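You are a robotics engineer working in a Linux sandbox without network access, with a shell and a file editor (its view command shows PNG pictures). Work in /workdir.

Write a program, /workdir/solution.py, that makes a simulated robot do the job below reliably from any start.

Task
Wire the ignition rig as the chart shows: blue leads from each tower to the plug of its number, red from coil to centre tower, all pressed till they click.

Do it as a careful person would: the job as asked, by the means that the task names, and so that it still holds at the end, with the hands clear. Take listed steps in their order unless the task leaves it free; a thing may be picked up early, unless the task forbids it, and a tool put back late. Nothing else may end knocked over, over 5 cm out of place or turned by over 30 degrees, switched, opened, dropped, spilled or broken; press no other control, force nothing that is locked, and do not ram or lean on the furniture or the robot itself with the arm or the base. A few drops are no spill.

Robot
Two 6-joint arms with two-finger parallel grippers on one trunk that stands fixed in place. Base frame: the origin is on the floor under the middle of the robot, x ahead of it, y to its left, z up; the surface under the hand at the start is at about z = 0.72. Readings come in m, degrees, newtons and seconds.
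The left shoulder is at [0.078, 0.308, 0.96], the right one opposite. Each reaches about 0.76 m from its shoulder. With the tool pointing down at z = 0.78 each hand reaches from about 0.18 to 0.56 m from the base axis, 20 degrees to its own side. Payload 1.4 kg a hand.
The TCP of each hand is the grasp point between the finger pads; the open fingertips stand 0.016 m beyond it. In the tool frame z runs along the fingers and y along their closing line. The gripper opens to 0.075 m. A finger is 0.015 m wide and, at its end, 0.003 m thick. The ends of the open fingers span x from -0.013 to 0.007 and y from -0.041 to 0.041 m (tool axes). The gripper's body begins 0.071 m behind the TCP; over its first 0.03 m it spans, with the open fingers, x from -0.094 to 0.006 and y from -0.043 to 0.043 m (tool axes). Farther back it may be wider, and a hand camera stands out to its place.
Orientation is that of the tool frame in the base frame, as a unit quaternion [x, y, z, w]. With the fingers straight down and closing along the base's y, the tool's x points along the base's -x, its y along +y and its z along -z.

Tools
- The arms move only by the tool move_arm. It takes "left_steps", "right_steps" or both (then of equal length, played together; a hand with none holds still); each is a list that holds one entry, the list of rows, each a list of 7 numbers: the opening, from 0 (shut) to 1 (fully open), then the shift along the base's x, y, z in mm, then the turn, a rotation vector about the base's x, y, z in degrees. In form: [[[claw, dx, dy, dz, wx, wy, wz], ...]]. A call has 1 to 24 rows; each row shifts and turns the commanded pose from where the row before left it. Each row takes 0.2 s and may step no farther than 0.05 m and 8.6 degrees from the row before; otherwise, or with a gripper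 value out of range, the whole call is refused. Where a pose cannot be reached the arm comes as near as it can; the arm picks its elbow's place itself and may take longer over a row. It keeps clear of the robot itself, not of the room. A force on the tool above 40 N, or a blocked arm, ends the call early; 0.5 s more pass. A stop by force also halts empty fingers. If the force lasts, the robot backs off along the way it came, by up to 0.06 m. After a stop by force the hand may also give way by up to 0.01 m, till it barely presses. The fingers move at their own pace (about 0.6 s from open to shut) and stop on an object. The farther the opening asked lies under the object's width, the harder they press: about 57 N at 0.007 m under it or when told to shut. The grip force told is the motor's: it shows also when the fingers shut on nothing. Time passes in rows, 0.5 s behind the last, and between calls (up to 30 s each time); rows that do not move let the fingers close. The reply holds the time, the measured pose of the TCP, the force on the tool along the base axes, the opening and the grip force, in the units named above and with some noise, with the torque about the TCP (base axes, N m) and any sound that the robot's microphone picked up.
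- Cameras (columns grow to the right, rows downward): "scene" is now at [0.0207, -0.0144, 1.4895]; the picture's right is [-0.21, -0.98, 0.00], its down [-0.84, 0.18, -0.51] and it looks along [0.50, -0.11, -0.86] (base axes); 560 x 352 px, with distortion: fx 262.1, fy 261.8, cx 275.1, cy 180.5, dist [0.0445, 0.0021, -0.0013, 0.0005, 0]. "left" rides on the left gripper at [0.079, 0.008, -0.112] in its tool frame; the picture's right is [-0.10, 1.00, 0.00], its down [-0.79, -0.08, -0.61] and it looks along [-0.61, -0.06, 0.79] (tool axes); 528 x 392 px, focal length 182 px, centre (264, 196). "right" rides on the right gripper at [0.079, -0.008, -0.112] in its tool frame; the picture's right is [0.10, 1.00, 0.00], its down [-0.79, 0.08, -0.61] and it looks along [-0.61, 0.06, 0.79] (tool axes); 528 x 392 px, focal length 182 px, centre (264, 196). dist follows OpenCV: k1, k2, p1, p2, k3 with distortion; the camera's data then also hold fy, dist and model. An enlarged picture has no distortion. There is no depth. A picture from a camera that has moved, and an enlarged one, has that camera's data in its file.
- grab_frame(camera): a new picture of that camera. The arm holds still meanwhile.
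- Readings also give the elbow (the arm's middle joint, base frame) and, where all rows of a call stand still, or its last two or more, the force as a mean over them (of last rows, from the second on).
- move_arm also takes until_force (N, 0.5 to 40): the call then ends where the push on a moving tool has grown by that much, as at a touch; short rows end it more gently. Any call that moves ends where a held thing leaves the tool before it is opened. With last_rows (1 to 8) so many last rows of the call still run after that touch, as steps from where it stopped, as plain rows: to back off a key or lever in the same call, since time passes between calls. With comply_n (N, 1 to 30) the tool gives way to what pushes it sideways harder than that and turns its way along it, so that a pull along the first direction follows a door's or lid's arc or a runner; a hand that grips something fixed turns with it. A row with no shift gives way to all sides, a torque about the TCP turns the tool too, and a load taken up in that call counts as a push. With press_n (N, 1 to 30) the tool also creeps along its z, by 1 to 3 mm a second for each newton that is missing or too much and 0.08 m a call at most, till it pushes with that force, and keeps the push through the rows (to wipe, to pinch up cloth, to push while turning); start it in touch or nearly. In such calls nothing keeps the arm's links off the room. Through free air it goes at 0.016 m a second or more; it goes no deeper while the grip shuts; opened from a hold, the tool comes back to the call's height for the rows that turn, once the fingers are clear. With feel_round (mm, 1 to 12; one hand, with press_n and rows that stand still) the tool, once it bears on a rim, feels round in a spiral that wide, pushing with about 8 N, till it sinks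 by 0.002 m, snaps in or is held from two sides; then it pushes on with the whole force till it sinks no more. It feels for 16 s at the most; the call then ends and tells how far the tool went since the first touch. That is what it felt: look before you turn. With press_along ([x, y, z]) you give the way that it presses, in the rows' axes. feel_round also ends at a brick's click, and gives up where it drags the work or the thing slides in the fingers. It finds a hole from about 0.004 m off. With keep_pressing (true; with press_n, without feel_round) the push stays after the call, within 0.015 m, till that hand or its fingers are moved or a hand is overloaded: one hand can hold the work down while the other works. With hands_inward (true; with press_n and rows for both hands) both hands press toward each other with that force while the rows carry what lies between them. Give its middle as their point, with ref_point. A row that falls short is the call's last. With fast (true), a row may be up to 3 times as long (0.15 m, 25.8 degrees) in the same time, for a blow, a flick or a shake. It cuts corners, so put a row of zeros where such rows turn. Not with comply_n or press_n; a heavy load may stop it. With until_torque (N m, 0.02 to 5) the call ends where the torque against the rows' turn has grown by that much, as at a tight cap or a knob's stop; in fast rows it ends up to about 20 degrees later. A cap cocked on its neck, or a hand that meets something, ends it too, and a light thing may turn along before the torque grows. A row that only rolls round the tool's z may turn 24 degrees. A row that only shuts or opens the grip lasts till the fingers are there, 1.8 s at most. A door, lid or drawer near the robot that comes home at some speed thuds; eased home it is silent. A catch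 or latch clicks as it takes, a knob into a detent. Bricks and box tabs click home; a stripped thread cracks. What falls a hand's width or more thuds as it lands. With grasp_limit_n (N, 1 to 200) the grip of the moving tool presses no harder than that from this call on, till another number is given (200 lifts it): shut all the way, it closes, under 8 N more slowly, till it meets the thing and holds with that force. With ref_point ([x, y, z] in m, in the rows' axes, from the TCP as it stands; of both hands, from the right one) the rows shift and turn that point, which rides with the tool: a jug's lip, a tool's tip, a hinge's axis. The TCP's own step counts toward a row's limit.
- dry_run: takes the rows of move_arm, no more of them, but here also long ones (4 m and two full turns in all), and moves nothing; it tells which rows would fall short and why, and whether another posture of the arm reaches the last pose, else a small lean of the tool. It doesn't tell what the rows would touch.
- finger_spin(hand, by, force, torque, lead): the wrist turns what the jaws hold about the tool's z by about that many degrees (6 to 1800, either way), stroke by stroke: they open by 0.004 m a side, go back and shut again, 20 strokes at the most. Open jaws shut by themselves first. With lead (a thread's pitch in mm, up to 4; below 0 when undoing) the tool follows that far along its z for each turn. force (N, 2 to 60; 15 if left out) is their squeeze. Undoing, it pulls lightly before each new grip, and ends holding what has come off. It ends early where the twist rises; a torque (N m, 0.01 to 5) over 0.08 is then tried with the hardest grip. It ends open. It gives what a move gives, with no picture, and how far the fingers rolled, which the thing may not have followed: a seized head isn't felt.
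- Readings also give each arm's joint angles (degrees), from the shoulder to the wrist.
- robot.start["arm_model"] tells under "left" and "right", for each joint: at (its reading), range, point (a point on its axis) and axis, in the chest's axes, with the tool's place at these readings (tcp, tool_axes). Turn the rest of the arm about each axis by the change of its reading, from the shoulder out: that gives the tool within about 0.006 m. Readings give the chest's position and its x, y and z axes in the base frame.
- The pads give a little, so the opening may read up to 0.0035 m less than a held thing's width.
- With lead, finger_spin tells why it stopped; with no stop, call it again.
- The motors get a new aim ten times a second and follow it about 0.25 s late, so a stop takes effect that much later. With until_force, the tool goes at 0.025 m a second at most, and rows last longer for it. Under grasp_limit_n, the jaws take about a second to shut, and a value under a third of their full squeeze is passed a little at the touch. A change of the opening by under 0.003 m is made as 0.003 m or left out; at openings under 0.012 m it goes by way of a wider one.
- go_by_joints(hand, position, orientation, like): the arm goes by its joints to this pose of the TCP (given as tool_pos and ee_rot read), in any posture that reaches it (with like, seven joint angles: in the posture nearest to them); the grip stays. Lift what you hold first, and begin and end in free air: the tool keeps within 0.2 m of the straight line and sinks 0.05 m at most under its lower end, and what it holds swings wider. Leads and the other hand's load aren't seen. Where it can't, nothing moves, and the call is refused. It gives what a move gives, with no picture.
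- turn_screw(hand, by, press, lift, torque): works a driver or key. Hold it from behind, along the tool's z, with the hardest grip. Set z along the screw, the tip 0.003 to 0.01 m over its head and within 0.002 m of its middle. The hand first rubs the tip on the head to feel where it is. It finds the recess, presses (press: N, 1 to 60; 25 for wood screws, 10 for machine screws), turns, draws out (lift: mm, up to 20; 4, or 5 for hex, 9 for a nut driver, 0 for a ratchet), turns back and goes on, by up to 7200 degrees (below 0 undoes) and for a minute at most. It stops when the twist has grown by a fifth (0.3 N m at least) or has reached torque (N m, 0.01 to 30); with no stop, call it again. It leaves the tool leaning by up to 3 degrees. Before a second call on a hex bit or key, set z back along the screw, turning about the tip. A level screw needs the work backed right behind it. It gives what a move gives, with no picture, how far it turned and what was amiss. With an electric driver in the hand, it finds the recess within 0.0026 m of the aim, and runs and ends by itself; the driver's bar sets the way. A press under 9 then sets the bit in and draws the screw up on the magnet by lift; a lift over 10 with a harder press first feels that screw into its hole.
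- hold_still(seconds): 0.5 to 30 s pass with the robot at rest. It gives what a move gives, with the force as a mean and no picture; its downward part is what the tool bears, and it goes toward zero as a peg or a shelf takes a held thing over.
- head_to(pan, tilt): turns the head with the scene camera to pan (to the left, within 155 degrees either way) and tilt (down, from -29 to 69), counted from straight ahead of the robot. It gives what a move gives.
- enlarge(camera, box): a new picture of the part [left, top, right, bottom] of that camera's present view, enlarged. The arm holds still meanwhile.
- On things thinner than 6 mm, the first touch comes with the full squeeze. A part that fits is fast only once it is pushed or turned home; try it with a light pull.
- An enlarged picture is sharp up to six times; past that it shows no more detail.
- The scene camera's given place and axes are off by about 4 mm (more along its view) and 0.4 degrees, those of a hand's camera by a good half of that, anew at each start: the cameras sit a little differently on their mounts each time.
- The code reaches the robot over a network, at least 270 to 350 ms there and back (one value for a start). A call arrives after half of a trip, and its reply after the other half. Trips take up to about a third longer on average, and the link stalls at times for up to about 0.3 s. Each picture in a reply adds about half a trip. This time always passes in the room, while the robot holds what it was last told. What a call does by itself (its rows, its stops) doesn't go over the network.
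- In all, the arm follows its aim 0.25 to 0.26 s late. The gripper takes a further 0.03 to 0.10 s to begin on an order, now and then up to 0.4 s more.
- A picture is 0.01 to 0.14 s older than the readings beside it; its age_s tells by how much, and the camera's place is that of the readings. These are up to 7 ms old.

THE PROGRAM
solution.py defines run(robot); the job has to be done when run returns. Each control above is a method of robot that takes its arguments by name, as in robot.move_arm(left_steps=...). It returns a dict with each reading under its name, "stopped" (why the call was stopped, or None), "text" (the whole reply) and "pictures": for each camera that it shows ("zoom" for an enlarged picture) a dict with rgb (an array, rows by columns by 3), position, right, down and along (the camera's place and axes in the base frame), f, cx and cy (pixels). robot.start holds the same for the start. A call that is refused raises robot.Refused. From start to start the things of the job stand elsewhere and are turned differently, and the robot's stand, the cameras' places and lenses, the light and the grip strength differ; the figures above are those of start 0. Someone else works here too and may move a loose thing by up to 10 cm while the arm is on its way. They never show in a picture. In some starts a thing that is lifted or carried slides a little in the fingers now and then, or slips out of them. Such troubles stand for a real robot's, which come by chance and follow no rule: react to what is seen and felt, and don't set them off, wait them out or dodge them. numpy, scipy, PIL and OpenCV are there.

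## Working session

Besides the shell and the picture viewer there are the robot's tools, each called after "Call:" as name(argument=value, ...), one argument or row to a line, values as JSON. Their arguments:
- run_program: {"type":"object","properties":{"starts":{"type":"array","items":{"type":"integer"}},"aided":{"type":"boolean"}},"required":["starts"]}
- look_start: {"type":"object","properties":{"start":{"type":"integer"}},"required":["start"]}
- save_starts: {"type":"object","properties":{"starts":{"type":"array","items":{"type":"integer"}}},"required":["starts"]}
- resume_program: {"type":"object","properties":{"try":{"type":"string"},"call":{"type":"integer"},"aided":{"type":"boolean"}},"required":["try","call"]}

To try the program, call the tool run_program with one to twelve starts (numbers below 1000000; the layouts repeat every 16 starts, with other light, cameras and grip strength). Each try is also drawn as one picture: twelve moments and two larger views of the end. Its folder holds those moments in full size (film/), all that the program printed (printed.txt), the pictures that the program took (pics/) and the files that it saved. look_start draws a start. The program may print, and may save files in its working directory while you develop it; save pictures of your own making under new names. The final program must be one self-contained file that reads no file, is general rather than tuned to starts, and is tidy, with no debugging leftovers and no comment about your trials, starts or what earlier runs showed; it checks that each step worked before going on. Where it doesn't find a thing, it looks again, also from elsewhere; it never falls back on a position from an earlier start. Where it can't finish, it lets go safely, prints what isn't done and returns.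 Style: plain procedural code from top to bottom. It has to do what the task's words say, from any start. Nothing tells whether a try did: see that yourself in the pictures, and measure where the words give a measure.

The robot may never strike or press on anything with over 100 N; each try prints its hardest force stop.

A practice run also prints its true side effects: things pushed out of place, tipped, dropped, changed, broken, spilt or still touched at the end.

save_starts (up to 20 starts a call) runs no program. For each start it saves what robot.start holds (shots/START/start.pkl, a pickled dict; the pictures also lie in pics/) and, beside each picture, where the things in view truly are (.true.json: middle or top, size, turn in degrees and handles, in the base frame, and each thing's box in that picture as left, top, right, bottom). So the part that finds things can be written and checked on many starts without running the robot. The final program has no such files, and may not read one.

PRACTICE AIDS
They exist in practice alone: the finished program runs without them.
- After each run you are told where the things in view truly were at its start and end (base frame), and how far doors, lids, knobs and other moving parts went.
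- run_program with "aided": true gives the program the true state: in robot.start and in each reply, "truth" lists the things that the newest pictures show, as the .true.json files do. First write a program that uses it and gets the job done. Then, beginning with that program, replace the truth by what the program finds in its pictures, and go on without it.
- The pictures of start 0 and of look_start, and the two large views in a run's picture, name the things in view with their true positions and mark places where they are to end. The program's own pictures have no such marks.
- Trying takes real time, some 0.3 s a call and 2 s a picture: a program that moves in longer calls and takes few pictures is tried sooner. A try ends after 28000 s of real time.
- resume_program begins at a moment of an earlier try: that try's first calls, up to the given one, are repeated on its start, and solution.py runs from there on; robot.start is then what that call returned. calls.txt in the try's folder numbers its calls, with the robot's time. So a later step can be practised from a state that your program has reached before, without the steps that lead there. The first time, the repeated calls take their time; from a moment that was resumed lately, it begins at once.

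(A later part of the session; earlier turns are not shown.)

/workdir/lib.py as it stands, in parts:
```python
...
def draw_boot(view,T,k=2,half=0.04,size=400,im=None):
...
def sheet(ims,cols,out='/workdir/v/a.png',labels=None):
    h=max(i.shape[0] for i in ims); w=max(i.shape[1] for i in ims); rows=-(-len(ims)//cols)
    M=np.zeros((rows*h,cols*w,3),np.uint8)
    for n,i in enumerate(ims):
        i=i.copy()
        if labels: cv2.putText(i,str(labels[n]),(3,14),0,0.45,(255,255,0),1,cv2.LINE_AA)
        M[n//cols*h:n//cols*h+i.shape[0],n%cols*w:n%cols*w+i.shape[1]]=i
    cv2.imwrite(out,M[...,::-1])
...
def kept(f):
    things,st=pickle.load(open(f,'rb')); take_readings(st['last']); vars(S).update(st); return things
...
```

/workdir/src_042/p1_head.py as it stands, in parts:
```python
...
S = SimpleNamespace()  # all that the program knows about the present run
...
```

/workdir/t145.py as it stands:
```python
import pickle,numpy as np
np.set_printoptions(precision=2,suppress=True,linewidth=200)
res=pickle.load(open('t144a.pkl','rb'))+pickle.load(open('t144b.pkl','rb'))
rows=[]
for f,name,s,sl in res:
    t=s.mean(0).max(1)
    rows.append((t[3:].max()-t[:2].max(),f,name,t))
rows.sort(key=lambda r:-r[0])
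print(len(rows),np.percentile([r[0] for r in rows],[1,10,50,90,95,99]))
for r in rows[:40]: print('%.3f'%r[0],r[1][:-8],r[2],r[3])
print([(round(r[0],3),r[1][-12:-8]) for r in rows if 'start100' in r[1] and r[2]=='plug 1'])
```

```bash
cd /workdir; python3 t145.py; cat src/p7_plan.py
```

```text
1788 [-0.28 -0.18 -0.1  -0.03 -0.02  0.03]
0.209 042_start100/keep_2659 plug 1 [0.33 0.44 0.55 0.62 0.64 0.63 0.56]
0.203 042_start100/keep_2178 plug 1 [0.26 0.33 0.43 0.5  0.53 0.53 0.48]
0.162 042_start100/keep_1469 plug 1 [0.36 0.47 0.58 0.63 0.59 0.54 0.47]
0.155 042_start100/keep_2792 plug 1 [0.27 0.36 0.47 0.52 0.51 0.47 0.37]
0.139 042_start104/keep_2034 tower 3 [0.31 0.37 0.47 0.51 0.5  0.45 0.38]
0.118 042_start104/keep_1482 tower 3 [0.31 0.37 0.45 0.49 0.44 0.37 0.31]
0.111 042_start104/keep_2274 tower 3 [0.39 0.48 0.56 0.59 0.58 0.52 0.43]
0.106 042_start100/keep_1241 plug 1 [0.38 0.44 0.53 0.54 0.49 0.43 0.37]
0.089 042_start102/keep_1953 coil [0.18 0.19 0.2  0.23 0.27 0.28 0.26]
0.083 042_start104/keep_2521 tower 3 [0.4  0.45 0.49 0.53 0.49 0.37 0.29]
0.079 042_start104/keep_2390 tower 3 [0.4  0.49 0.55 0.57 0.54 0.47 0.4 ]
0.073 042_start104/keep_1923 tower 3 [0.34 0.38 0.41 0.44 0.45 0.45 0.38]
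0.055 042_start105/keep_2114 centre tower [0.35 0.43 0.47 0.48 0.47 0.4  0.31]
0.046 042_start104/keep_1821 tower 3 [0.36 0.42 0.47 0.47 0.45 0.43 0.36]
0.038 042_start104/keep_1696 plug 1 [0.51 0.53 0.56 0.57 0.52 0.48 0.43]
0.035 042_start102/keep_2600 tower 3 [0.37 0.4  0.44 0.44 0.42 0.41 0.38]
0.034 042_start104/keep_2632 tower 3 [0.48 0.53 0.56 0.56 0.51 0.46 0.4 ]
0.029 042_start102/keep_2600 tower 5 [0.39 0.4  0.42 0.43 0.41 0.38 0.34]
0.029 042_start104/keep_2147 tower 3 [0.29 0.34 0.36 0.37 0.36 0.32 0.27]
0.021 042_start102/keep_1953 centre tower [0.72 0.74 0.78 0.76 0.63 0.45 0.33]
0.018 042_start96/keep_2110 centre tower [0.09 0.11 0.12 0.1  0.09 0.11 0.13]
0.018 042_start99/keep_2032 plug 1 [0.36 0.4  0.42 0.41 0.41 0.39 0.35]
0.018 042_start97/keep_1812 tower 1 [0.38 0.42 0.44 0.43 0.38 0.31 0.27]
0.017 042_start97/keep_1363 tower 1 [0.56 0.63 0.64 0.65 0.6  0.53 0.43]
0.016 042_start104/keep_1577 tower 3 [0.45 0.5  0.52 0.51 0.5  0.48 0.41]
0.016 042_start104/keep_2034 plug 2 [0.47 0.5  0.53 0.52 0.47 0.4  0.37]
0.016 040_start93/keep_1880 tower 6 [0.17 0.19 0.21 0.21 0.21 0.2  0.19]
0.015 040_start86/keep_1623 plug 2 [0.74 0.76 0.79 0.78 0.69 0.6  0.53]
0.013 040_start86/keep_1623 centre tower [0.37 0.39 0.42 0.4  0.34 0.32 0.32]
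0.013 040_start88/keep_1959 tower 4 [0.36 0.36 0.38 0.38 0.34 0.34 0.34]
0.012 040_start87/keep_2148 tower 1 [0.3  0.3  0.3  0.31 0.3  0.28 0.27]
0.010 040_start93/keep_1880 tower 2 [0.38 0.39 0.4  0.4  0.37 0.34 0.32]
0.009 040_start93/keep_1880 tower 4 [0.35 0.36 0.37 0.37 0.37 0.36 0.33]
0.008 042_start104/keep_2632 tower 1 [0.39 0.42 0.42 0.42 0.38 0.32 0.3 ]
0.008 042_start99/keep_1807 plug 1 [0.42 0.45 0.45 0.45 0.44 0.41 0.36]
0.008 042_start97/keep_0916 tower 1 [0.55 0.61 0.62 0.62 0.58 0.51 0.41]
0.007 040_start91/keep_2770 plug 3 [0.45 0.46 0.48 0.47 0.45 0.41 0.37]
0.006 042_start105/keep_2114 tower 3 [0.39 0.41 0.42 0.42 0.39 0.37 0.33]
0.005 042_start102/keep_1953 tower 6 [0.37 0.4  0.41 0.41 0.36 0.36 0.35]
0.005 040_start91/keep_2170 tower 6 [0.45 0.48 0.5  0.48 0.44 0.38 0.32]
[(np.float64(0.209), '2659'), (np.float64(0.203), '2178'), (np.float64(0.162), '1469'), (np.float64(0.155), '2792'), (np.float64(0.106), '1241'), (np.float64(-0.061), '0549'), (np.float64(-0.088), '0878'), (np.float64(-0.102), '1179'), (np.float64(-0.116), '0277'), (np.float64(-0.132), '0856')]


# ---------------------------------------------------------------- planning how the boots go in
# A grip is the tool's pose in the frame of the boot whose tail it holds.

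GRIP_POINT = np.array([-0.0165, 0.0, -0.0045])
RELEASE_OPENING = 0.02
STIFFNESS = np.array([300.0, 300.0, 300.0, 11.0, 10.0, 9.0])  # of the joints, N m per radian
HEADINGS = np.radians(np.arange(-180, 180, 10))
LEANS, TILTS = (a.ravel() for a in np.meshgrid(np.radians(np.r_[-160:-60:20, -60:61:10, 80:181:20]), np.radians([-15, 0, 10, 20, 30])))
REGRIP_COST = 4.0
PAD = pose(np.eye(3), [-0.001, 0.0, 0.006])  # where the tail lies between the fingers
GRIPS = (pose(turn(0, LEANS) @ turn(1, -TILTS), GRIP_POINT - np.outer(0.003 * np.abs(TILTS) + 0.0017 * np.abs(np.sin(LEANS)), [1, 0, 0]))
         @ inverse(PAD))


def seated(name, angle):
    """Pose of a boot that is home in a socket, with its tail heading that way."""
    return frame(-UP, -heading(np.asarray(angle, float)), socket_place(name) + BARREL_BASE * UP)


def yielding(hand, q, point):
    """How far the joints must be aimed beyond q for each newton that a point of the tool is to push along x, y and z."""
    T = forward(hand, q[..., None, :] + 1e-4 * np.eye(7, 6))
    places = dot(T[..., :3, :3], point[..., None, None, :]) + T[..., :3, 3]
    return (places[..., :6, :] - places[..., 6:, :]) / 1e-4 / STIFFNESS[:, None]


def pressing_costs(hand, T, point, width):
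    """How awkward it is for a hand to press down with a point of its tool at the poses T."""
    q, point = joints_for(hand, T), np.broadcast_to(point, T.shape[:-2] + (3,))
    room = np.minimum(joint_room(hand, q), joint_room(hand, joints_for(hand, shifted(T, 0.04 * UP))))
    room = np.minimum(np.minimum(room, joint_room(hand, q - 25 * yielding(hand, q, point)[..., 2]) + 0.05), np.nan_to_num(q[..., 2]) - 0.38)
    good, cost = room > 0.06, np.full(room.shape, 99.0)
    if good.any():
        gaps = room_gaps(hand, q[good], width)
        body, fingers = gaps[:, 2 * len(FINGER_BALLS):].min(1), gaps[:, :2 * len(FINGER_BALLS)].min(1)
        strut = unit(point[good] + TCP_FROM_WRIST + [0, 0, 0.04])
        cost[good] = (12 * np.maximum(0.3 - room[good], 0) ** 2 + 12 * np.maximum(1.05 - q[good][:, 2], 0) ** 2
                      + 2.5 * (1 + dot(T[good][:, 2, :3], strut))
                      + 100 * np.maximum(0.025 - body, 0) + 250 * np.maximum(0.004 - fingers, 0)
                      + 99 * ((body < 0.006) | (fingers < -0.002))
                      + 25 * np.maximum(0.008 - strand_gap(hand, q[good], width), 0))
    return cost


def seating_costs(hand, name, grips):
    """For each grip and heading of the tail, how awkward it is for the hand to put a boot into a socket."""
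    boots = seated(name, HEADINGS)
    slant = np.arccos(unit(PIN_TIP - (grips @ mount(hand))[:, :3, 3])[:, 2:])  # seen from straight above, the boot hides its pin
    return (pressing_costs(hand, boots @ grips[:, None], carry(inverse(grips), PIN_TIP)[:, None], RELEASE_OPENING)
            + 80 * np.maximum(0.6 - slant, 0) ** 2 + 15 * np.maximum(slant - 0.95, 0) ** 2)


def tail_costs(name):
    """For each heading, how near the tail of a boot in a socket comes to the things about it."""
    gap = bench_distance(carry(seated(name, HEADINGS), TAIL_END - np.outer([0, 0.009, 0.018, 0.027], [1, 0, 0]))).min(1)
    return 120 * np.maximum(0.014 - gap, 0) + 30 * (gap < 0.008)


def loop_shapes(names):
    """For each pair of tail headings, the curve that a lead's cable would roughly take, seen from above."""
    ways = heading(HEADINGS)[:, :2]
    a, b = (socket_place(name)[:2] - TAIL_END[0] * ways for name in names)
    t = np.linspace(0, 1, 25)[:, None]
    chord = (1 - t) ** 2 * (1 + 2 * t) * a[:, None, None] + t ** 2 * (3 - 2 * t) * b[:, None]
    bulge = t * (1 - t) ** 2 * ways[:, None, None] + t ** 2 * (1 - t) * ways[:, None]
    size = np.full(chord.shape[:2] + (1, 1), 0.3)
    for _ in range(8):
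        length = norm(np.diff(chord + size * bulge, axis=2)).sum(2)
        size = np.clip(size + 1.5 * (0.87 * CABLE_LENGTH - length)[..., None, None], 0.05, 1.2)
    return chord + size * bulge


def loop_costs(names):
    """For each pair of tail headings, how sharply the cable bends and how near it comes to free sockets and loose leads."""
    curves = loop_shapes(names)
    steps = np.diff(curves, axis=2)
    bends = np.arccos(np.clip(dot(unit(steps[:, :, 1:]), unit(steps[:, :, :-1])), -1, 1))
    cost = 0.004 * np.minimum(bends ** 2 / np.maximum(norm(steps[:, :, 1:]), 0.008), 150).sum(2)
    cost = cost + tail_costs(names[0])[:, None] + tail_costs(names[1])
    for name in SOCKETS:
        if name not in S.plugged:
            part = {names[0]: slice(8, None), names[1]: slice(-8)}.get(name, slice(None))
            nearest = norm(curves[:, :, part] - socket_place(name)[:2]).min(2)
            cost = cost + 2.0 * np.exp(-(nearest / 0.028) ** 2)
    loose = S.loose[np.abs(to_rig(S.loose)[:, 1]) > 0.16, :2]
    return cost + 0.2 * np.exp(-(cKDTree(loose).query(curves)[0] / 0.02) ** 2).sum(2).clip(max=5)


def make_plan(names, colour):
    """Costs of all the ways to put in one lead, for both ways to share its sockets out between the hands.

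    What has failed before with this lead is remembered.
    """
    plan = S.plans.setdefault(names, SimpleNamespace(
        names=names, colour=colour, shares=[dict(zip(SIDE, pair)) for pair in (names, names[::-1])],
        failed={name: np.zeros(len(HEADINGS)) for name in names}, clearings=0, given_up=0, regrips=0, covered=0, barred=0))
    plan.seating = {hand: np.array([seating_costs(hand, share[hand], GRIPS) for share in plan.shares]) for hand in SIDE}
    loop, leftward = loop_costs(names), socket_place(names[1])[1] - socket_place(names[0])[1]
    plan.loop = np.array([loop + 10 * max(leftward, 0), loop.T + 10 * max(-leftward, 0)])
    return plan


def off_heading(angle):
    """How far each of the headings is from an angle."""
    return np.abs((HEADINGS - angle + np.pi) % (2 * np.pi) - np.pi)


def tail_heading(B):
    return np.arctan2(-B[1, 0], -B[0, 0])


def hand_costs(plan, hand):
    """For each share and heading of the tail, the cost of a hand's part: with the grip that it has, and with a new one."""
    costs = np.full((2, 2, len(HEADINGS)), 99.0)
    for k, share in enumerate(plan.shares):
        name = share[hand]
        if name in S.plugged:
            costs[0, k] *= (off_heading(tail_heading(S.plugged[name])) > 0.09) | (hand in S.held)
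            continue
        if hand in S.held:
            costs[0, k] = plan.failed[name] + seating_costs(hand, name, inverse(S.held[hand])[None])[0]
        again = (REGRIP_COST + 1.5 * plan.regrips) * (hand in S.held)
        costs[1, k] = 0.5 * plan.failed[name] + plan.seating[hand][k].min(0) + again
    return costs


def heading_costs(plan):
    """Cost for each share and each pair of tail headings (left, right)."""
    return plan.loop + hand_costs(plan, "left").min(0)[:, :, None] + hand_costs(plan, "right").min(0)[:, None]


def best_seating(plan):
    """The cheapest way to go on: its cost, and for each hand the socket, the tail's heading and whether it must grip anew."""
    cost = heading_costs(plan)
    k, *ways = index = np.unravel_index(cost.argmin(), cost.shape)
    return SimpleNamespace(cost=cost.min(), index=index, sockets=plan.shares[k], angles=dict(zip(SIDE, HEADINGS[ways])),
                           anew=[hand for hand, way in zip(SIDE, ways) if hand in S.held and hand_costs(plan, hand)[:, k, way].argmin()])


def grip_costs(plan, hand, most=REGRIP_COST):
    """For each of the grips that a hand may take, how much more than the best one it costs to go on with."""
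    own = hand_costs(plan, hand)
    others = heading_costs(plan).min(2 if hand == "left" else 1) - own.min(0) + own[1] - plan.seating[hand].min(1)
    cost = (plan.seating[hand] + others[:, None]).min((0, 2)).reshape(len(set(TILTS)), -1)
    cost = np.minimum(cost - cost.min(), most)
    cost = (0.5 * cost + 0.5 * ndimage.uniform_filter(cost, 3, mode="nearest")).ravel() + 2 * (TILTS - 0.2) ** 2
    cost = cost + 0.7 * np.maximum(np.abs(LEANS) - 1.3, 0)
    return cost - cost.min()
```

```bash
cd /workdir; ls runs/042_start104 | grep -v keep_ | grep -v ck_ | head -20; cat runs/042_start104/printed.txt | tail -5; cat lg.sh lg3.sh; grep -n "heard\|press\|JOB\|inspect" runs/042_start104/log.txt | cut -c1-170 | sed -n 1,90p
```

```text
calls.txt
film
film.png
log.txt
pics
printed.txt
solution.py
plugged 12 time 5605 calls 2657
#!/bin/bash
D='   boot |checkpoint|   follow|   grip|heard|first touch'
grep -v -E "${3:-$D}" /workdir/runs/$1_start$2/log.txt | sed -E 's/ cpu[0-9]*\]/]/; s/ +/ /g; s/np.float64\(([^)]*)\)/\1/g; s/stopped in row [0-9]+ \([a-z]+ hand\)//; s/; the commanded pose.*//' | tr -d "'" | cut -c1-130
#!/bin/bash
r=$1; shift
for s in "$@"; do echo -n "== $s:"; ./lg.sh $r $s | grep -E 'take cost|\] seat|ENTER|eased|regrip|take (None|tang|lost|no)|closed|JOB|\] pick|lay down|STOP|retrace|EMPTY|pop|lost|CRASH|leant|thud|caught|gone|\] press|TIME' | sed -E 's/^\[([0-9]+) ([0-9]+)s\] (JOB|pick|seat [lr]|STOP|take tang|take no|regrip|CRASH|lost)/ @\1 \3/; s/^\[([0-9]+) ([0-9]+)s\]//; s/left/L/g; s/right/R/g; s/take cost /t/; s/ *eased (.).*/e\1/; s/seat failed (.)[a-z]* (.).*/FAIL\1\2/; s/\{the (.)[a-z]* ([a-z ]*) leant on something, up to ([0-9]+).*/lean\1\3/; s/: the force on the tool changed.*/ touch/; s/ False \[[^]]*\]//; s/ True \[[^]]*\]/g/; s/False/F/g; s/True/T/g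; s/ *eased (.).*/e\1/; s/\.0([,}])/\1/g; s/\. / /g; s/take None/OK/; s/closed 0.0(09|10|11).*//; s/ENTER /E/; s/JOB \(\(?(tower|coil) ?(.).*/JOB\2/; s/pick \[[^]]*\]/pick/; s/: the force on the tool passed its limit at//; s/ \(the read.*//; s/, blue//; s/lay down.*/lay/; s/press [a-z]+ [0-9a-z]* ?([0-9.]+)$/p\1/; s/ cost / /; s/\{L: ([-0-9]+), R: ([-0-9]+)\}/\1,\2/; s/\[ ?([-0-9]+) [^]]*\.\]$/l\1/; s/seated \[.*/u/; s/tower /T/; s/plug /P/; s/seat ([LR]) /\1/' | tr -d '\n'; echo; done
4:[70 167s cpu4] JOB ((tower 1, plug 1), blue)
59:[158 377s cpu37] JOB ((tower 1, plug 1), blue)
149:[276 611s cpu68] press tower 1 1.0
155:[291 630s cpu69] {heard: snap}
170:[310 670s cpu69] press plug 1 1.0
175:[322 688s cpu69] {heard: snap}
178:[334 709s cpu71] inspect [294, 300] [] {t1: -20, p1: -100}
181:[360 757s cpu74] JOB ((tower 2, plug 2), blue)
281:[478 1019s cpu124] press plug 2 1.8
287:[493 1042s cpu124] {heard: snap}
315:[544 1134s cpu128] press tower 2 0.8
321:[557 1154s cpu129] {heard: snap}
324:[569 1177s cpu132] inspect [198, 300, 306, 216] [] {t1: -20, p1: -100, p2: -70, t2: -105}
327:[592 1222s cpu134] JOB ((tower 5, plug 5), blue)
431:[712 1498s cpu189] press tower 5 1.0
436:[726 1518s cpu189] {heard: snap}
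467:[786 1622s cpu193] press plug 5 0.3
474:[802 1643s cpu193] {heard: snap}
477:[815 1670s cpu196] inspect [198, 294, 294, 216, 18, 108] [] {t1: -20, p1: -100, p2: -70, t2: -105, t5: 145, p5: -130}
480:[836 1708s cpu198] JOB ((tower 6, plug 6), blue)
562:[927 1903s cpu230] press plug 6 2.4
577:[950 1948s cpu230] press plug 6 1.3
588:[966 1977s cpu231] {heard: snap}
603:[986 2018s cpu231] press tower 6 0.7
609:[1001 2037s cpu232] {heard: snap}
613:[1013 2062s cpu236] inspect [192, 300, 72, 216, 60, 156, 252, 66] [] {t1: -20, p1: -100, p2: -70, t2: -105, t5: 145, p5: -125, p6: -20, t6: 14}
616:[1034 2103s cpu238] JOB ((coil, centre tower), red)
700:[1147 2334s cpu276] press centre tower 0.9
705:[1161 2354s cpu276] {heard: snap}
716:[1177 2381s cpu276] {heard: snap}
720:[1190 2406s cpu281] inspect [198, 306, 288, 246, 42, 168, 288, 288, 294, 306] [] {t1: -20, p1: -100, p2: -70, t2: -105, t5: 145, p5: -125, p6: -20, t6: 14, cr: 50, cl
723:[1211 2447s cpu283] JOB ((tower 3, plug 3), blue)
867:[1382 2808s cpu353] press tower 3 1.3
876:[1398 2838s cpu354] {heard: snap}
903:[1453 2937s cpu357] press plug 3 0.3
910:[1469 2957s cpu358] {heard: snap}
913:[1482 2982s cpu363] inspect [66, 48, 90, 240, 42, 156, 276, 90, 294, 306, 12, 306] [] {t1: -20, p1: -95, p2: -70, t2: -105, t5: 140, p5: -125, p6: -20, t6: 14, cr: 45
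920:[1549 3124s cpu374] JOB ((tower 4, plug 4), blue)
937:[1577 3243s cpu420] inspect [42, 120, 144, 294, 228, 168, 180, 198, 294, 306, 84, 300] [] {t1: -20, p1: -100, p2: -70, t2: -84, t5: 145, p5: -125, p6: -14, t6: 14, cr
946:[1668 3434s cpu432] JOB ((tower 4, plug 4), blue)
955:[1696 3510s cpu440] inspect [0, 288, 300, 288, 240, 306, 294, 204, 300, 306, 12, 222] [] {t1: -20, p1: -105, p2: -70, t2: -84, t5: 145, p5: -125, p6: -20, t6: 14, cr:
970:[1810 3751s cpu459] JOB None
971:[1821 3778s cpu466] inspect [306, 270, 300, 306, 144, 162, 288, 150, 294, 306, 282, 264] [] {t1: -20, p1: -105, p2: -70, t2: -84, t5: 145, p5: -125, p6: -20, t6: 14, 
980:[1912 3970s cpu482] JOB None
981:[1923 3994s cpu488] inspect [186, 306, 306, 294, 222, 270, 174, 162, 294, 306, 102, 228] [] {t1: -20, p1: -105, p2: -70, t2: -84, t5: 145, p5: -130, p6: -20, t6: 14, 
992:[2024 4215s cpu505] JOB None
993:[2034 4236s cpu511] inspect [42, 270, 96, 288, 60, 156, 216, 78, 288, 306, 6, 294] [] {t1: -20, p1: -105, p2: -74, t2: -89, t5: 149, p5: -125, p6: -20, t6: 14, cr: 45
1001:[2115 4411s cpu521] JOB ((tower 4, plug 4), blue)
1017:[2147 4526s cpu555] inspect [306, 306, 150, 300, 234, 168, 186, 144, 300, 306, 12, 282] [] {t1: -20, p1: -100, p2: -84, t2: -84, t5: 145, p5: -125, p6: -20, t6: 14, 
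1030:[2264 4764s cpu569] JOB None
1032:[2274 4786s cpu575] inspect [300, 300, 294, 306, 114, 156, 270, 102, 288, 306, 12, 306] [] {t1: -5, p1: -105, p2: -95, t2: -84, t5: 145, p5: -125, p6: -14, t6: 14, c
1045:[2380 4999s cpu590] JOB None
1046:[2390 5021s cpu596] inspect [306, 306, 294, 282, 240, 162, 174, 66, 306, 306, 0, 252] [] {t1: -10, p1: -105, p2: -90, t2: -84, t5: 145, p5: -125, p6: -20, t6: 14, cr
1059:[2511 5271s cpu610] JOB None
1061:[2521 5294s cpu617] inspect [306, 294, 288, 246, 66, 168, 282, 144, 288, 306, 96, 306] [] {t1: -5, p1: -100, p2: -90, t2: -84, t5: 145, p5: -125, p6: -14, t6: 14, cr
1069:[2604 5471s cpu635] JOB ((tower 4, plug 4), blue)
1078:[2632 5544s cpu642] inspect [216, 264, 294, 192, 126, 276, 258, 198, 294, 216, 276, 216] [] {t1: -5, p1: -105, p2: -90, t2: -84, t5: 145, p5: -125, p6: -20, t6: 14, 
```

```bash
cd /workdir; cat src/p6_pick.py; grep -n "def survey" -A25 src/p2_cam.py src/p5_trace.py
```

```text
# ---------------------------------------------------------------- picking a lead up by its cable

PICK_OPENING = 0.018
PATCH = np.array([0.2, 0.15])  # half the sides of a patch of the bench that is searched at once
FINGERTIPS = np.array([[x, y * (PICK_OPENING / 2 + 0.001), 0.016] for x in (-0.007, 0.005) for y in (-1, 1)])


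def backed(T, distance):
    """The tool's pose drawn back along its fingers."""
    return shifted(T, -np.asarray(distance)[..., None] * T[..., :3, 2])


def holds_cable(hand):
    return 0.0025 < opening(hand) < 0.0075


def pinch_poses(line):
    """Ways to pinch a cable, as tool poses, their places on the line and their costs."""
    k, sign, tilt, lean = (a.ravel() for a in np.meshgrid(
        np.arange(2, len(line) - 2), (1, -1), np.radians([-20, 0, 15, 30, 42]), np.radians([-36, -18, 0, 18, 36])))
    along = unit(line[k + 2] - line[k - 2])
    T = frame(-UP, sign[:, None] * along, line[k]) @ pose(turn(0, lean) @ turn(1, -tilt), np.zeros(3))
    T = T @ pose(np.eye(3), [0.001, 0, -0.007])
    sunk = np.maximum(-0.0035 - bench_distance(carry(T, FINGERTIPS)).min(-1), 0) / -T[:, 2, 2]
    beside = bench_distance(carry(backed(T, sunk), FINGERTIPS * [1, 1.1, 1]) + 0.008 * UP).min(-1)
    cost = 0.6 * tilt ** 2 + 2.2 * lean ** 2 + 3 * along[:, 2] ** 2 + 60 * sunk + 500 * np.maximum(0.004 - beside, 0) + 2 * (beside < 0)
    good = (sunk < 0.0085) & (np.abs(along[:, 2]) < 0.75)
    return backed(T, sunk)[good], k[good], cost[good]


def best_pinch(line, others, place_costs):
    """The cheapest way to pinch a cable without meeting the others: its cost, the hand and the pose."""
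    T, k, cost = pinch_poses(line)
    local = carry(inverse(T), np.vstack([line] + others))
    near = box_distance(np.abs(local[..., 0] + 0.002) - 0.008, np.abs(local[..., 1]) - PICK_OPENING / 2 - 0.003, local[..., 2] - 0.016)
    near[:, :len(line)][np.abs(np.arange(len(line)) - k[:, None]) < 8] = 1
    cost = cost + place_costs[k] + 250 * np.maximum(0.012 - near.min(1), 0)
    cost = cost + 1.5 * sum(norm(line[k] - place) < 0.025 for place in S.missed)
    best = (np.inf, None, None)
    for hand in SIDE:
        q, above = joints_for(hand, T), joints_for(hand, backed(T, 0.055))
        room = np.minimum(np.minimum(joint_room(hand, q), joint_room(hand, above)), q[:, 2] - 0.4)
        index = np.flatnonzero(room > 0.05)
        total = cost[index] + 2 * np.maximum(0.25 - room[index], 0)
        index, total = index[np.argsort(total)[:400]], np.sort(total)[:400]
        if len(index):
            gaps = room_gaps(hand, q[index], PICK_OPENING)
            body, fingers = gaps[:, 2 * len(FINGER_BALLS):].min(1), gaps[:, :2 * len(FINGER_BALLS)].min(1)
            shanks = gaps[:, :2 * len(FINGER_BALLS)][:, np.tile(FINGER_BALLS[:, 2] < 0, 2)].min(1)
            total = (total + 60 * np.maximum(0.025 - body, 0) + 400 * np.maximum(0.005 - shanks, 0)
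                     + 99 * ((body < 0.008) | (fingers < -0.006)))
            total = total + 40 * np.maximum(0.015 - strand_gap(hand, q[index], PICK_OPENING), 0)
            if total.min() < best[0]:
                best = (total.min(), hand, T[index[total.argmin()]])
    return best


def boot_places(line):
    """About where the boots lie that a traced cable ends in."""
    return np.array([line[end] + 0.02 * unit(line[end] - line[near]) for end, near in ((0, 2), (-1, -3))])


def cover_cost(other, line):
    """How likely another cable is to come along with a lead: it may lie across it, over its boots, or under its pins."""
    apart, to_boots = denser(other)[:, None] - line, denser(other)[:, None] - boot_places(line)
    crossing = norm(apart[..., :2]) < 0.005
    return max(1.0 + 5.0 * (apart[crossing][:, 2].max() > 0.003) if crossing.any() else 0,
               2.8 * ((norm(to_boots[..., :2]) < 0.022) & (to_boots[..., 2] > 0.002)).any())


def on_rig(points):
    """From 0 to 1, how likely it is that plugged cables will come to lie over the points."""
    x, y, _ = np.moveaxis(to_rig(points), -1, 0)
    return np.clip(1 - box_distance(np.abs(x - 0.02) - 0.14, np.abs(y) - 0.14, -1.0) / 0.04, 0, 1)


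def reached_by(names, points):
    """Whether points are so near to the plugged ends of a lead that its cable may pass through them."""
    ends = [carry(S.plugged[name], TAIL_END - [0.02, 0, 0]) for name in names if name in S.plugged]
    return sum(norm(points - end) for end in ends) < CABLE_LENGTH - 0.03 if ends else np.zeros(points.shape[:-1], bool)


def within_reach(points, colour):
    """Whether the cable of any plugged lead of a colour may pass through the points."""
    return np.any([reached_by(names, points) for names, kind in JOBS if kind == colour], 0)


def is_plugged(line):
    tails = [carry(B, TAIL_END) for B in S.plugged.values()]
    if any(norm(line - tail).min() < 0.015 for tail in tails):
        return True
    return len(S.strands) > 0 and np.mean(cKDTree(S.strands).query(line)[0] < 0.006) > 0.5


def pinch_cable(pick):
    """Pinch a cable, after a close look at where it lies now, and lift it a little. Gives whether the hand has it."""
    hand, T = pick.hand, pick.pose
    rest(OTHER[hand])
    S.claw[hand] = PICK_OPENING
    if not travel({hand: joints_for(hand, backed(T, 0.055))}):
        return False
    glide({hand: backed(T, 0.035)})
    settle(hand, backed(T, 0.035), tolerance=0.002)
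    points = pick.cables[norm(pick.cables - T[:3, 3]) < 0.04]
    view = look(hand, points, 0.02)
    steps = np.arange(-0.01, 0.0101, 0.001)
    shifts = (steps[:, None, None] * T[:3, 1] + steps[::2, None] * T[:3, 0]).reshape(-1, 3)
    score = cable_score([view], [ridge(view, pick.colour)], points + shifts[:, None]).clip(-0.2).mean(1)
    k = (score - 2000 * dot(shifts, shifts)).argmax()
    if score[k] > 0.3:
        T = shifted(T, shifts[k] * [1, 1, 0])
        settle(hand, backed(T, 0.02), tolerance=0.0015)
        glide({hand: T}, 0.04, until_force=20)
        set_grip(hand, 0.0)
        if holds_cable(hand):
            glide({hand: shifted(T, pick.lift * UP)}, 0.04)
        if holds_cable(hand):
            return True
        set_grip(hand, PICK_OPENING)
    S.missed.append(T[:3, 3])
    glide({hand: backed(T, 0.055)})
    return False


def lifting_costs(line, others):
    """For each point of a loose cable, how poor a place it is to lift the lead by."""
    from_end = STEP * np.minimum(np.arange(len(line)), np.arange(len(line))[::-1])
    off_place = np.abs(from_end - 0.04) if S.tangles % 3 == 2 else np.maximum(0.11 - from_end, 0)  # a hook that is lifted first sheds its load
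    boots = np.vstack([boot_places(other) for other in [line] + others])
    return (450 * np.minimum(off_place, 0.11) ** 2 + 60 * np.maximum(0.04 - norm(line[:, None] - boots).min(1), 0)
            + 99 * (norm(line[:, None] - S.strands) < 0.009).any(1))


def pick_options(found, colour_costs, region):
    """The ways to pick up one of the traced cables within a region, for the colours that are wanted."""
    options = []
    for colour, colour_cost in colour_costs.items():
        for line in found[colour]:
            others = [other for lines in found.values() for other in lines if other is not line]
            doubtful = within_reach(line, colour)
            surely_loose = np.sum(~doubtful) > 9
            if len(line) <= (10 if colour == "blue" else 22) or (not surely_loose and is_plugged(line)):
                continue
            cost, hand, T = best_pinch(line, others, lifting_costs(line, others) + 99 * ~region(line) + 2.0 * doubtful)
            cost += colour_cost + sum(cover_cost(other, line) for other in others) + 12 * max(0.27 - STEP * len(line), 0)
            cost += 1.5 * S.tangles * S.random.random() - 7.5 * (norm(line[:, None, :2] - S.in_the_way[:, :2]) < 0.045).any()
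            if surely_loose:
                cost -= 1.2 * on_rig(line).max() + 3.2 * on_rig(line).mean()
            else:
                cost += 10 + 5 * sum(norm(line - place).min() < 0.015 for place in S.missed)
            if cost < 50:
                options.append(SimpleNamespace(cost=cost, hand=hand, pose=T, colour=colour, line=line, lift=0.03,
                                               cables=np.vstack(found[colour])))
    return options


def options_around(centre, colour_costs):
    """Look at a patch of the bench. Gives the ways to pick up a lead there."""
    looker = min(SIDE, key=lambda hand: norm(centre[:2] - [0.06, 0.3 * SIDE[hand]]))
    views = survey(looker, centre, PATCH)

    def in_patch(points):
        return (np.abs(points[..., :2] - centre[:2]) < PATCH + 0.03).all(-1) & (points[..., 2] > TABLE_Z) & (points[..., 2] < 0.9)

    found = {colour: trace_cables(views, colour, in_patch) for colour in COLOURS}
    options = pick_options(found, colour_costs, in_patch)
    keep('pick', views, found, options)
    say('options', to_rig(centre)[:2].round(2), [(o.colour[0], round(o.cost, 1)) for o in options])
    return options


def unexplained_cable(view, colour, known):
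    """The places on the bench before which a scene picture shows other cable than the known one, and whether it may be plugged."""
    pixels = loose_pixels(view, colour, known)
    pixels = pixels[bench_distance(at_height(view, pixels, TABLE_Z + 0.01)) > -0.04]
    doubtful = np.any([within_reach(at_height(view, pixels, z), colour) for z in np.arange(0.73, 0.9, 0.02)], 0)
    return at_height(view, pixels, TABLE_Z + 0.01), doubtful


def patch_to_search(colour_costs, side, searched):
    """The middle of the least searched patch with the most loose cable, above all on the rig and on one side of it."""
    rest(*SIDE)
    view = look("scene", carry(rig_pose(), [[x, y, TABLE_Z] for x in (-0.2, 0.35) for y in (-0.4, 0.45)]), 0.0)
    seen = {colour: unexplained_cable(view, colour, S.strands) for colour in COLOURS}
    S.loose = np.vstack([places[~doubtful | ~on_rig(places).astype(bool)] for places, doubtful in seen.values()])
    S.seen_before = np.vstack([unexplained_cable(view, colour, S.strands[:0])[0] for colour in COLOURS])
    keep('patch', view, seen)
    if len(S.in_the_way) and not searched:
        return np.r_[S.in_the_way[:, :2].mean(0), TABLE_Z + 0.005]
    centres = np.array([(x, y) for x in np.arange(-0.04, 0.2, 0.03) for y in np.arange(-0.26, 0.29, 0.03)])
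    amount = 30 * np.abs(centres[:, 1])
    for colour, cost in colour_costs.items():
        places, doubtful = seen[colour]
        spots = to_rig(places)[:, :2]
        weight = np.where(doubtful, 0.1, 1 + 8 * on_rig(places) * (not searched) + (spots[:, 1] * side > 0)) * np.exp(-0.5 * cost)
        amount = amount + np.exp(-(((spots - centres[:, None]) / (0.8 * PATCH)) ** 4).sum(-1)) @ weight
    for place in searched:
        amount = amount * (1 - 0.85 * np.exp(-(norm((centres - to_rig(place)[:2]) / [0.3, 0.2])) ** 2))
    return carry(rig_pose(), np.r_[centres[amount.argmax()], TABLE_Z + 0.005])


def fetch(colour_costs, side):
    """Pick up the loose lead that is easiest to get; the longer the search, the worse a one will do. Gives the pick, or None."""
    searched, options = [], []
    for good_enough in (3.3, 8, 9, 14, 20, 50, 50, 50):
        searched.append(patch_to_search(colour_costs, side, searched))
        options += options_around(searched[-1], colour_costs)
        pick = min(options, key=lambda option: option.cost, default=None)
        if pick and pick.cost < good_enough:
            say('pick', pick.hand, pick.colour, round(pick.cost, 1), to_rig(pick.pose[:3, 3]).round(2))
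            if pinch_cable(pick):
                S.in_the_way = np.zeros((0, 3))
                S.loose = S.loose[cKDTree(pick.line[:, :2]).query(S.loose[:, :2])[0] > 0.012]
                return pick
            say('pick missed')
            searched, options = searched[:-2], []
    return None
src/p5_trace.py:211:def survey(hand, centre, half):
src/p5_trace.py-212-    """Pictures of a patch of the bench from the scene camera and from several places of a hand's camera."""
src/p5_trace.py-213-    corners = centre + np.array([[x, y, z] for x in (-1, 1) for y in (-1, 1) for z in (0, 1)]) * np.r_[half, 0.04]
src/p5_trace.py-214-    views = [look("scene", corners, 0.01)]
src/p5_trace.py-215-    register(views[0], 0.01, 6)
src/p5_trace.py-216-    S.claw[hand] = FULL_OPENING
src/p5_trace.py-217-    options = viewing_poses(hand, centre, 0.27, 0.36)
src/p5_trace.py-218-    eyes = unit((forward(hand, options) @ mount(hand))[:, :3, 3] - centre)
src/p5_trace.py-219-    visited = [unit(views[0].T[:3, 3] - centre)]
src/p5_trace.py-220-    for _ in range(7):
src/p5_trace.py-221-        if len(views) == 5 or not len(options):
src/p5_trace.py-222-            break
src/p5_trace.py-223-        novelty = np.min([norm(eyes - eye) for eye in visited], 0).clip(max=0.6)
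src/p5_trace.py-224-        k = (novelty + 0.6 * eyes[:, 2] - 0.1 * norm(options - joints(hand))).argmax()
src/p5_trace.py-225-        visited.append(eyes[k])
src/p5_trace.py-226-        if travel({hand: options[k]}):
src/p5_trace.py-227-            views.append(look(hand, corners, 0.0))
src/p5_trace.py-228-            register(views[-1], 0.035, 5)
src/p5_trace.py-229-    align_views(views)
src/p5_trace.py-230-    return views
```

```bash
cd /workdir; ls runs/042_start104/film; ls runs/042_start104/pics | tail -5; sed -n 860,915p runs/042_start104/log.txt | cut -c1-150; tail -3 runs/042_start104/calls.txt
```

```text
00_0s.png
01_111s.png
02_236s.png
03_595s.png
04_923s.png
05_1411s.png
06_1929s.png
07_2778s.png
08_3255s.png
09_4004s.png
10_4672s.png
11_5605s.png
995_zoom.png
997_zoom.json
997_zoom.png
999_zoom.json
999_zoom.png
[1375 2790s cpu353]    land u -4.3 v 0.4 z -6.3 0.44 brass 0.0 [-1.6  2.4 -6.6]  cover 3
[1375 2790s cpu353] ENTER True
[1376 2792s cpu353]    push 11 [-1.2  2.7 -3.5] [ 3. -3.  9.]
[1377 2795s cpu353]    push 15 [ -4.3   5.8 -10.3] [ 3. -7.  9.]
[1378 2798s cpu353]    push 19 [ -5.8   6.4 -13.1] [ 2. -6. 14.]
[1379 2801s cpu353]    push 22 [ -7.5   7.4 -18.3] [ 6. -8. 18.]
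[1380 2804s cpu353]    eased False [ -1.3   2.3 -11.3] [-7.  6.  8.]
[1382 2808s cpu353] press tower 3 1.3
[1387 2815s cpu354]    top [0.39 0.29] [-4.5  3.  13.6]
[1390 2817s cpu354]    top [0.33 0.23] [-0.2 -0.7  4.8]
[1392 2822s cpu354]    push 6 [ 0.1  0.9 -0.6] [-1. -2. 12.]
[1393 2823s cpu354]    push 11 [-1.8  1.8 -2.7] [-1. -1. 17.]
[1394 2826s cpu354]    push 15 [-4.5  2.1 -5.3] [-1.  1. 20.]
[1395 2829s cpu354]    push 19 [-7.7  3.  -9.4] [-2.  2. 22.]
[1396 2832s cpu354]    push 22 [-10.7   2.7 -13.9] [ 4. -3. 25.]
[1397 2835s cpu354]    push 25 [-10.3   2.9 -15.8] [-1.  1. 33.]
[1398 2838s cpu354] {heard: snap}
[1398 2838s cpu354]    push 28 [-12.    2.6 -19.5] [-1.  2. 34.]
[1401 2847s cpu354] checkpoint 
[1401 2847s cpu355] regrip right True cost 1.1 [-99. -24.  22.] [-10.  20.] [-0.4 -0.4 -0.8]
[1406 2861s cpu355]    follow [0.48 0.6 ] [-1.3  1.3 -0.4] [-8. -2. -0.]
[1413 2868s cpu356]    follow [0.41 0.57] [ 0.9  0.6 -0.7] [ 0.  1. -0.]
[1417 2875s cpu356] closed 0.0063
[1419 2881s cpu356]    turned 0.006 [-9. -3. -1.] [  9.  -8. -17.]
[1422 2882s cpu356]    follow [0.58 0.43] [ 0.6 -4.5  3.2] [-1. -2.  2.]
[1425 2882s cpu357]    follow [0.54 0.45 0.42] [-0.8  0.2  0.5] [ 1.  2. -1.]
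[1425 2882s cpu357]    again True [  4.9  -6.4 -19.4]
[1431 2893s cpu357] closed 0.0097
[1436 2901s cpu357]    grip right [0.73 0.68] [ 0.4  1.3 -2.3] [ 1. -1.  2.]
[1436 2901s cpu357] regripped [ -2. -19.  -2.] 0.0097
[1436 2901s cpu357] checkpoint 
[1438 2911s cpu357] seat right plug 3 {left: 70.0, right: 110.0} cost 0.9 [ -2. -19.  -2.]
[1439 2911s cpu357]    grip right [0.7] [ 0.1 -0.1  0. ] [-1.  1.  1.]
[1440 2913s cpu357]    hover [-0.8 -0.3 -0.1] [-1.  1.  2.] q3 118
[1441 2913s cpu357]    pin [ 1.4 -4.7 26.2] read [ 1.9 -2.6 25. ] 0.71 0.81
[1443 2915s cpu357]    pin [ 1.3 -3.1  6.6] read [ 0.7 -1.9  7.1] 0.63 0.77
[1446 2921s cpu357]    land u -4.1 v 0.1 z -6.5 0.44 brass 0.0 [ 0.2  0.1 -6.3]  cover 0
[1446 2921s cpu357] ENTER True
[1447 2923s cpu357]    push 11 [ 0.1  0.4 -1.9] [-4. -1. 11.]
[1448 2926s cpu357]    push 15 [ 0.  -0.2 -5.3] [ 4.  2. 15.]
[1449 2928s cpu357]    push 19 [-0.8  0.6 -6.8] [-2. -1. 22.]
[1450 2931s cpu357]    push 22 [-2.2  1.2 -8.2] [-2. -1. 27.]
[1451 2933s cpu357]    eased False [ -1.2   2.  -12.5] [ 2. -2. 11.]
[1453 2937s cpu357] press plug 3 0.3
[1458 2941s cpu357]    top [0.59 0.55] [-1.5 -2.7 16.7]
[1461 2943s cpu357]    top [0.53 0.55] [-0.1 -2.3  9. ]
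[1464 2946s cpu358]    top [0.54 0.52] [-0.2  1.2  4.8]
[1466 2950s cpu358]    push 6 [ 0.1 -0.7  0. ] [-3.  0. 11.]
[1467 2951s cpu358]    push 11 [-0.1 -1.  -0.4] [-0.  0. 14.]
[1468 2954s cpu358]    push 15 [-0.4 -2.  -1.9] [-1.  0. 17.]
[1469 2957s cpu358] {heard: snap}
[1469 2957s cpu358]    push 19 [-0.2 -2.4 -5.8] [-4.  0. 16.]
[1473 2968s cpu358] checkpoint 
[1482 2982s cpu363] inspect [66, 48, 90, 240, 42, 156, 276, 90, 294, 306, 12, 306] [] {t1: -20, p1: -95, p2: -70, t2: -105, t5: 140, p5: -125, p6: -20
[1493 3012s cpu367] options [-0.01 -0.17] [(b, 19.4), (b, 22.3)]
[1505 3038s cpu368] options [0.2  0.28] []
2655 5600.0 s move_arm
2656 5600.4 s enlarge
2657 5605.3 s move_arm
```

```bash
cd /workdir; cat > t148.py <<'E'
from lib import *
ims=[];lab=[]
for f,name in [('042_start104/keep_1482','tower 3'),('042_start104/keep_2632','tower 3'),('042_start102/keep_1953','coil'),('042_start105/keep_2114','centre tower')]:
    views,lines=kept(glob.glob('runs/'+f+'*')[0])
    for v in views:
        ims.append(draw_boot(v,S.plugged[name],half=0.035,size=300)); lab.append(f[9:]+name[-3:])
sheet(ims,5,labels=lab)
E
python3 t148.py
```

```text
(no output)
```

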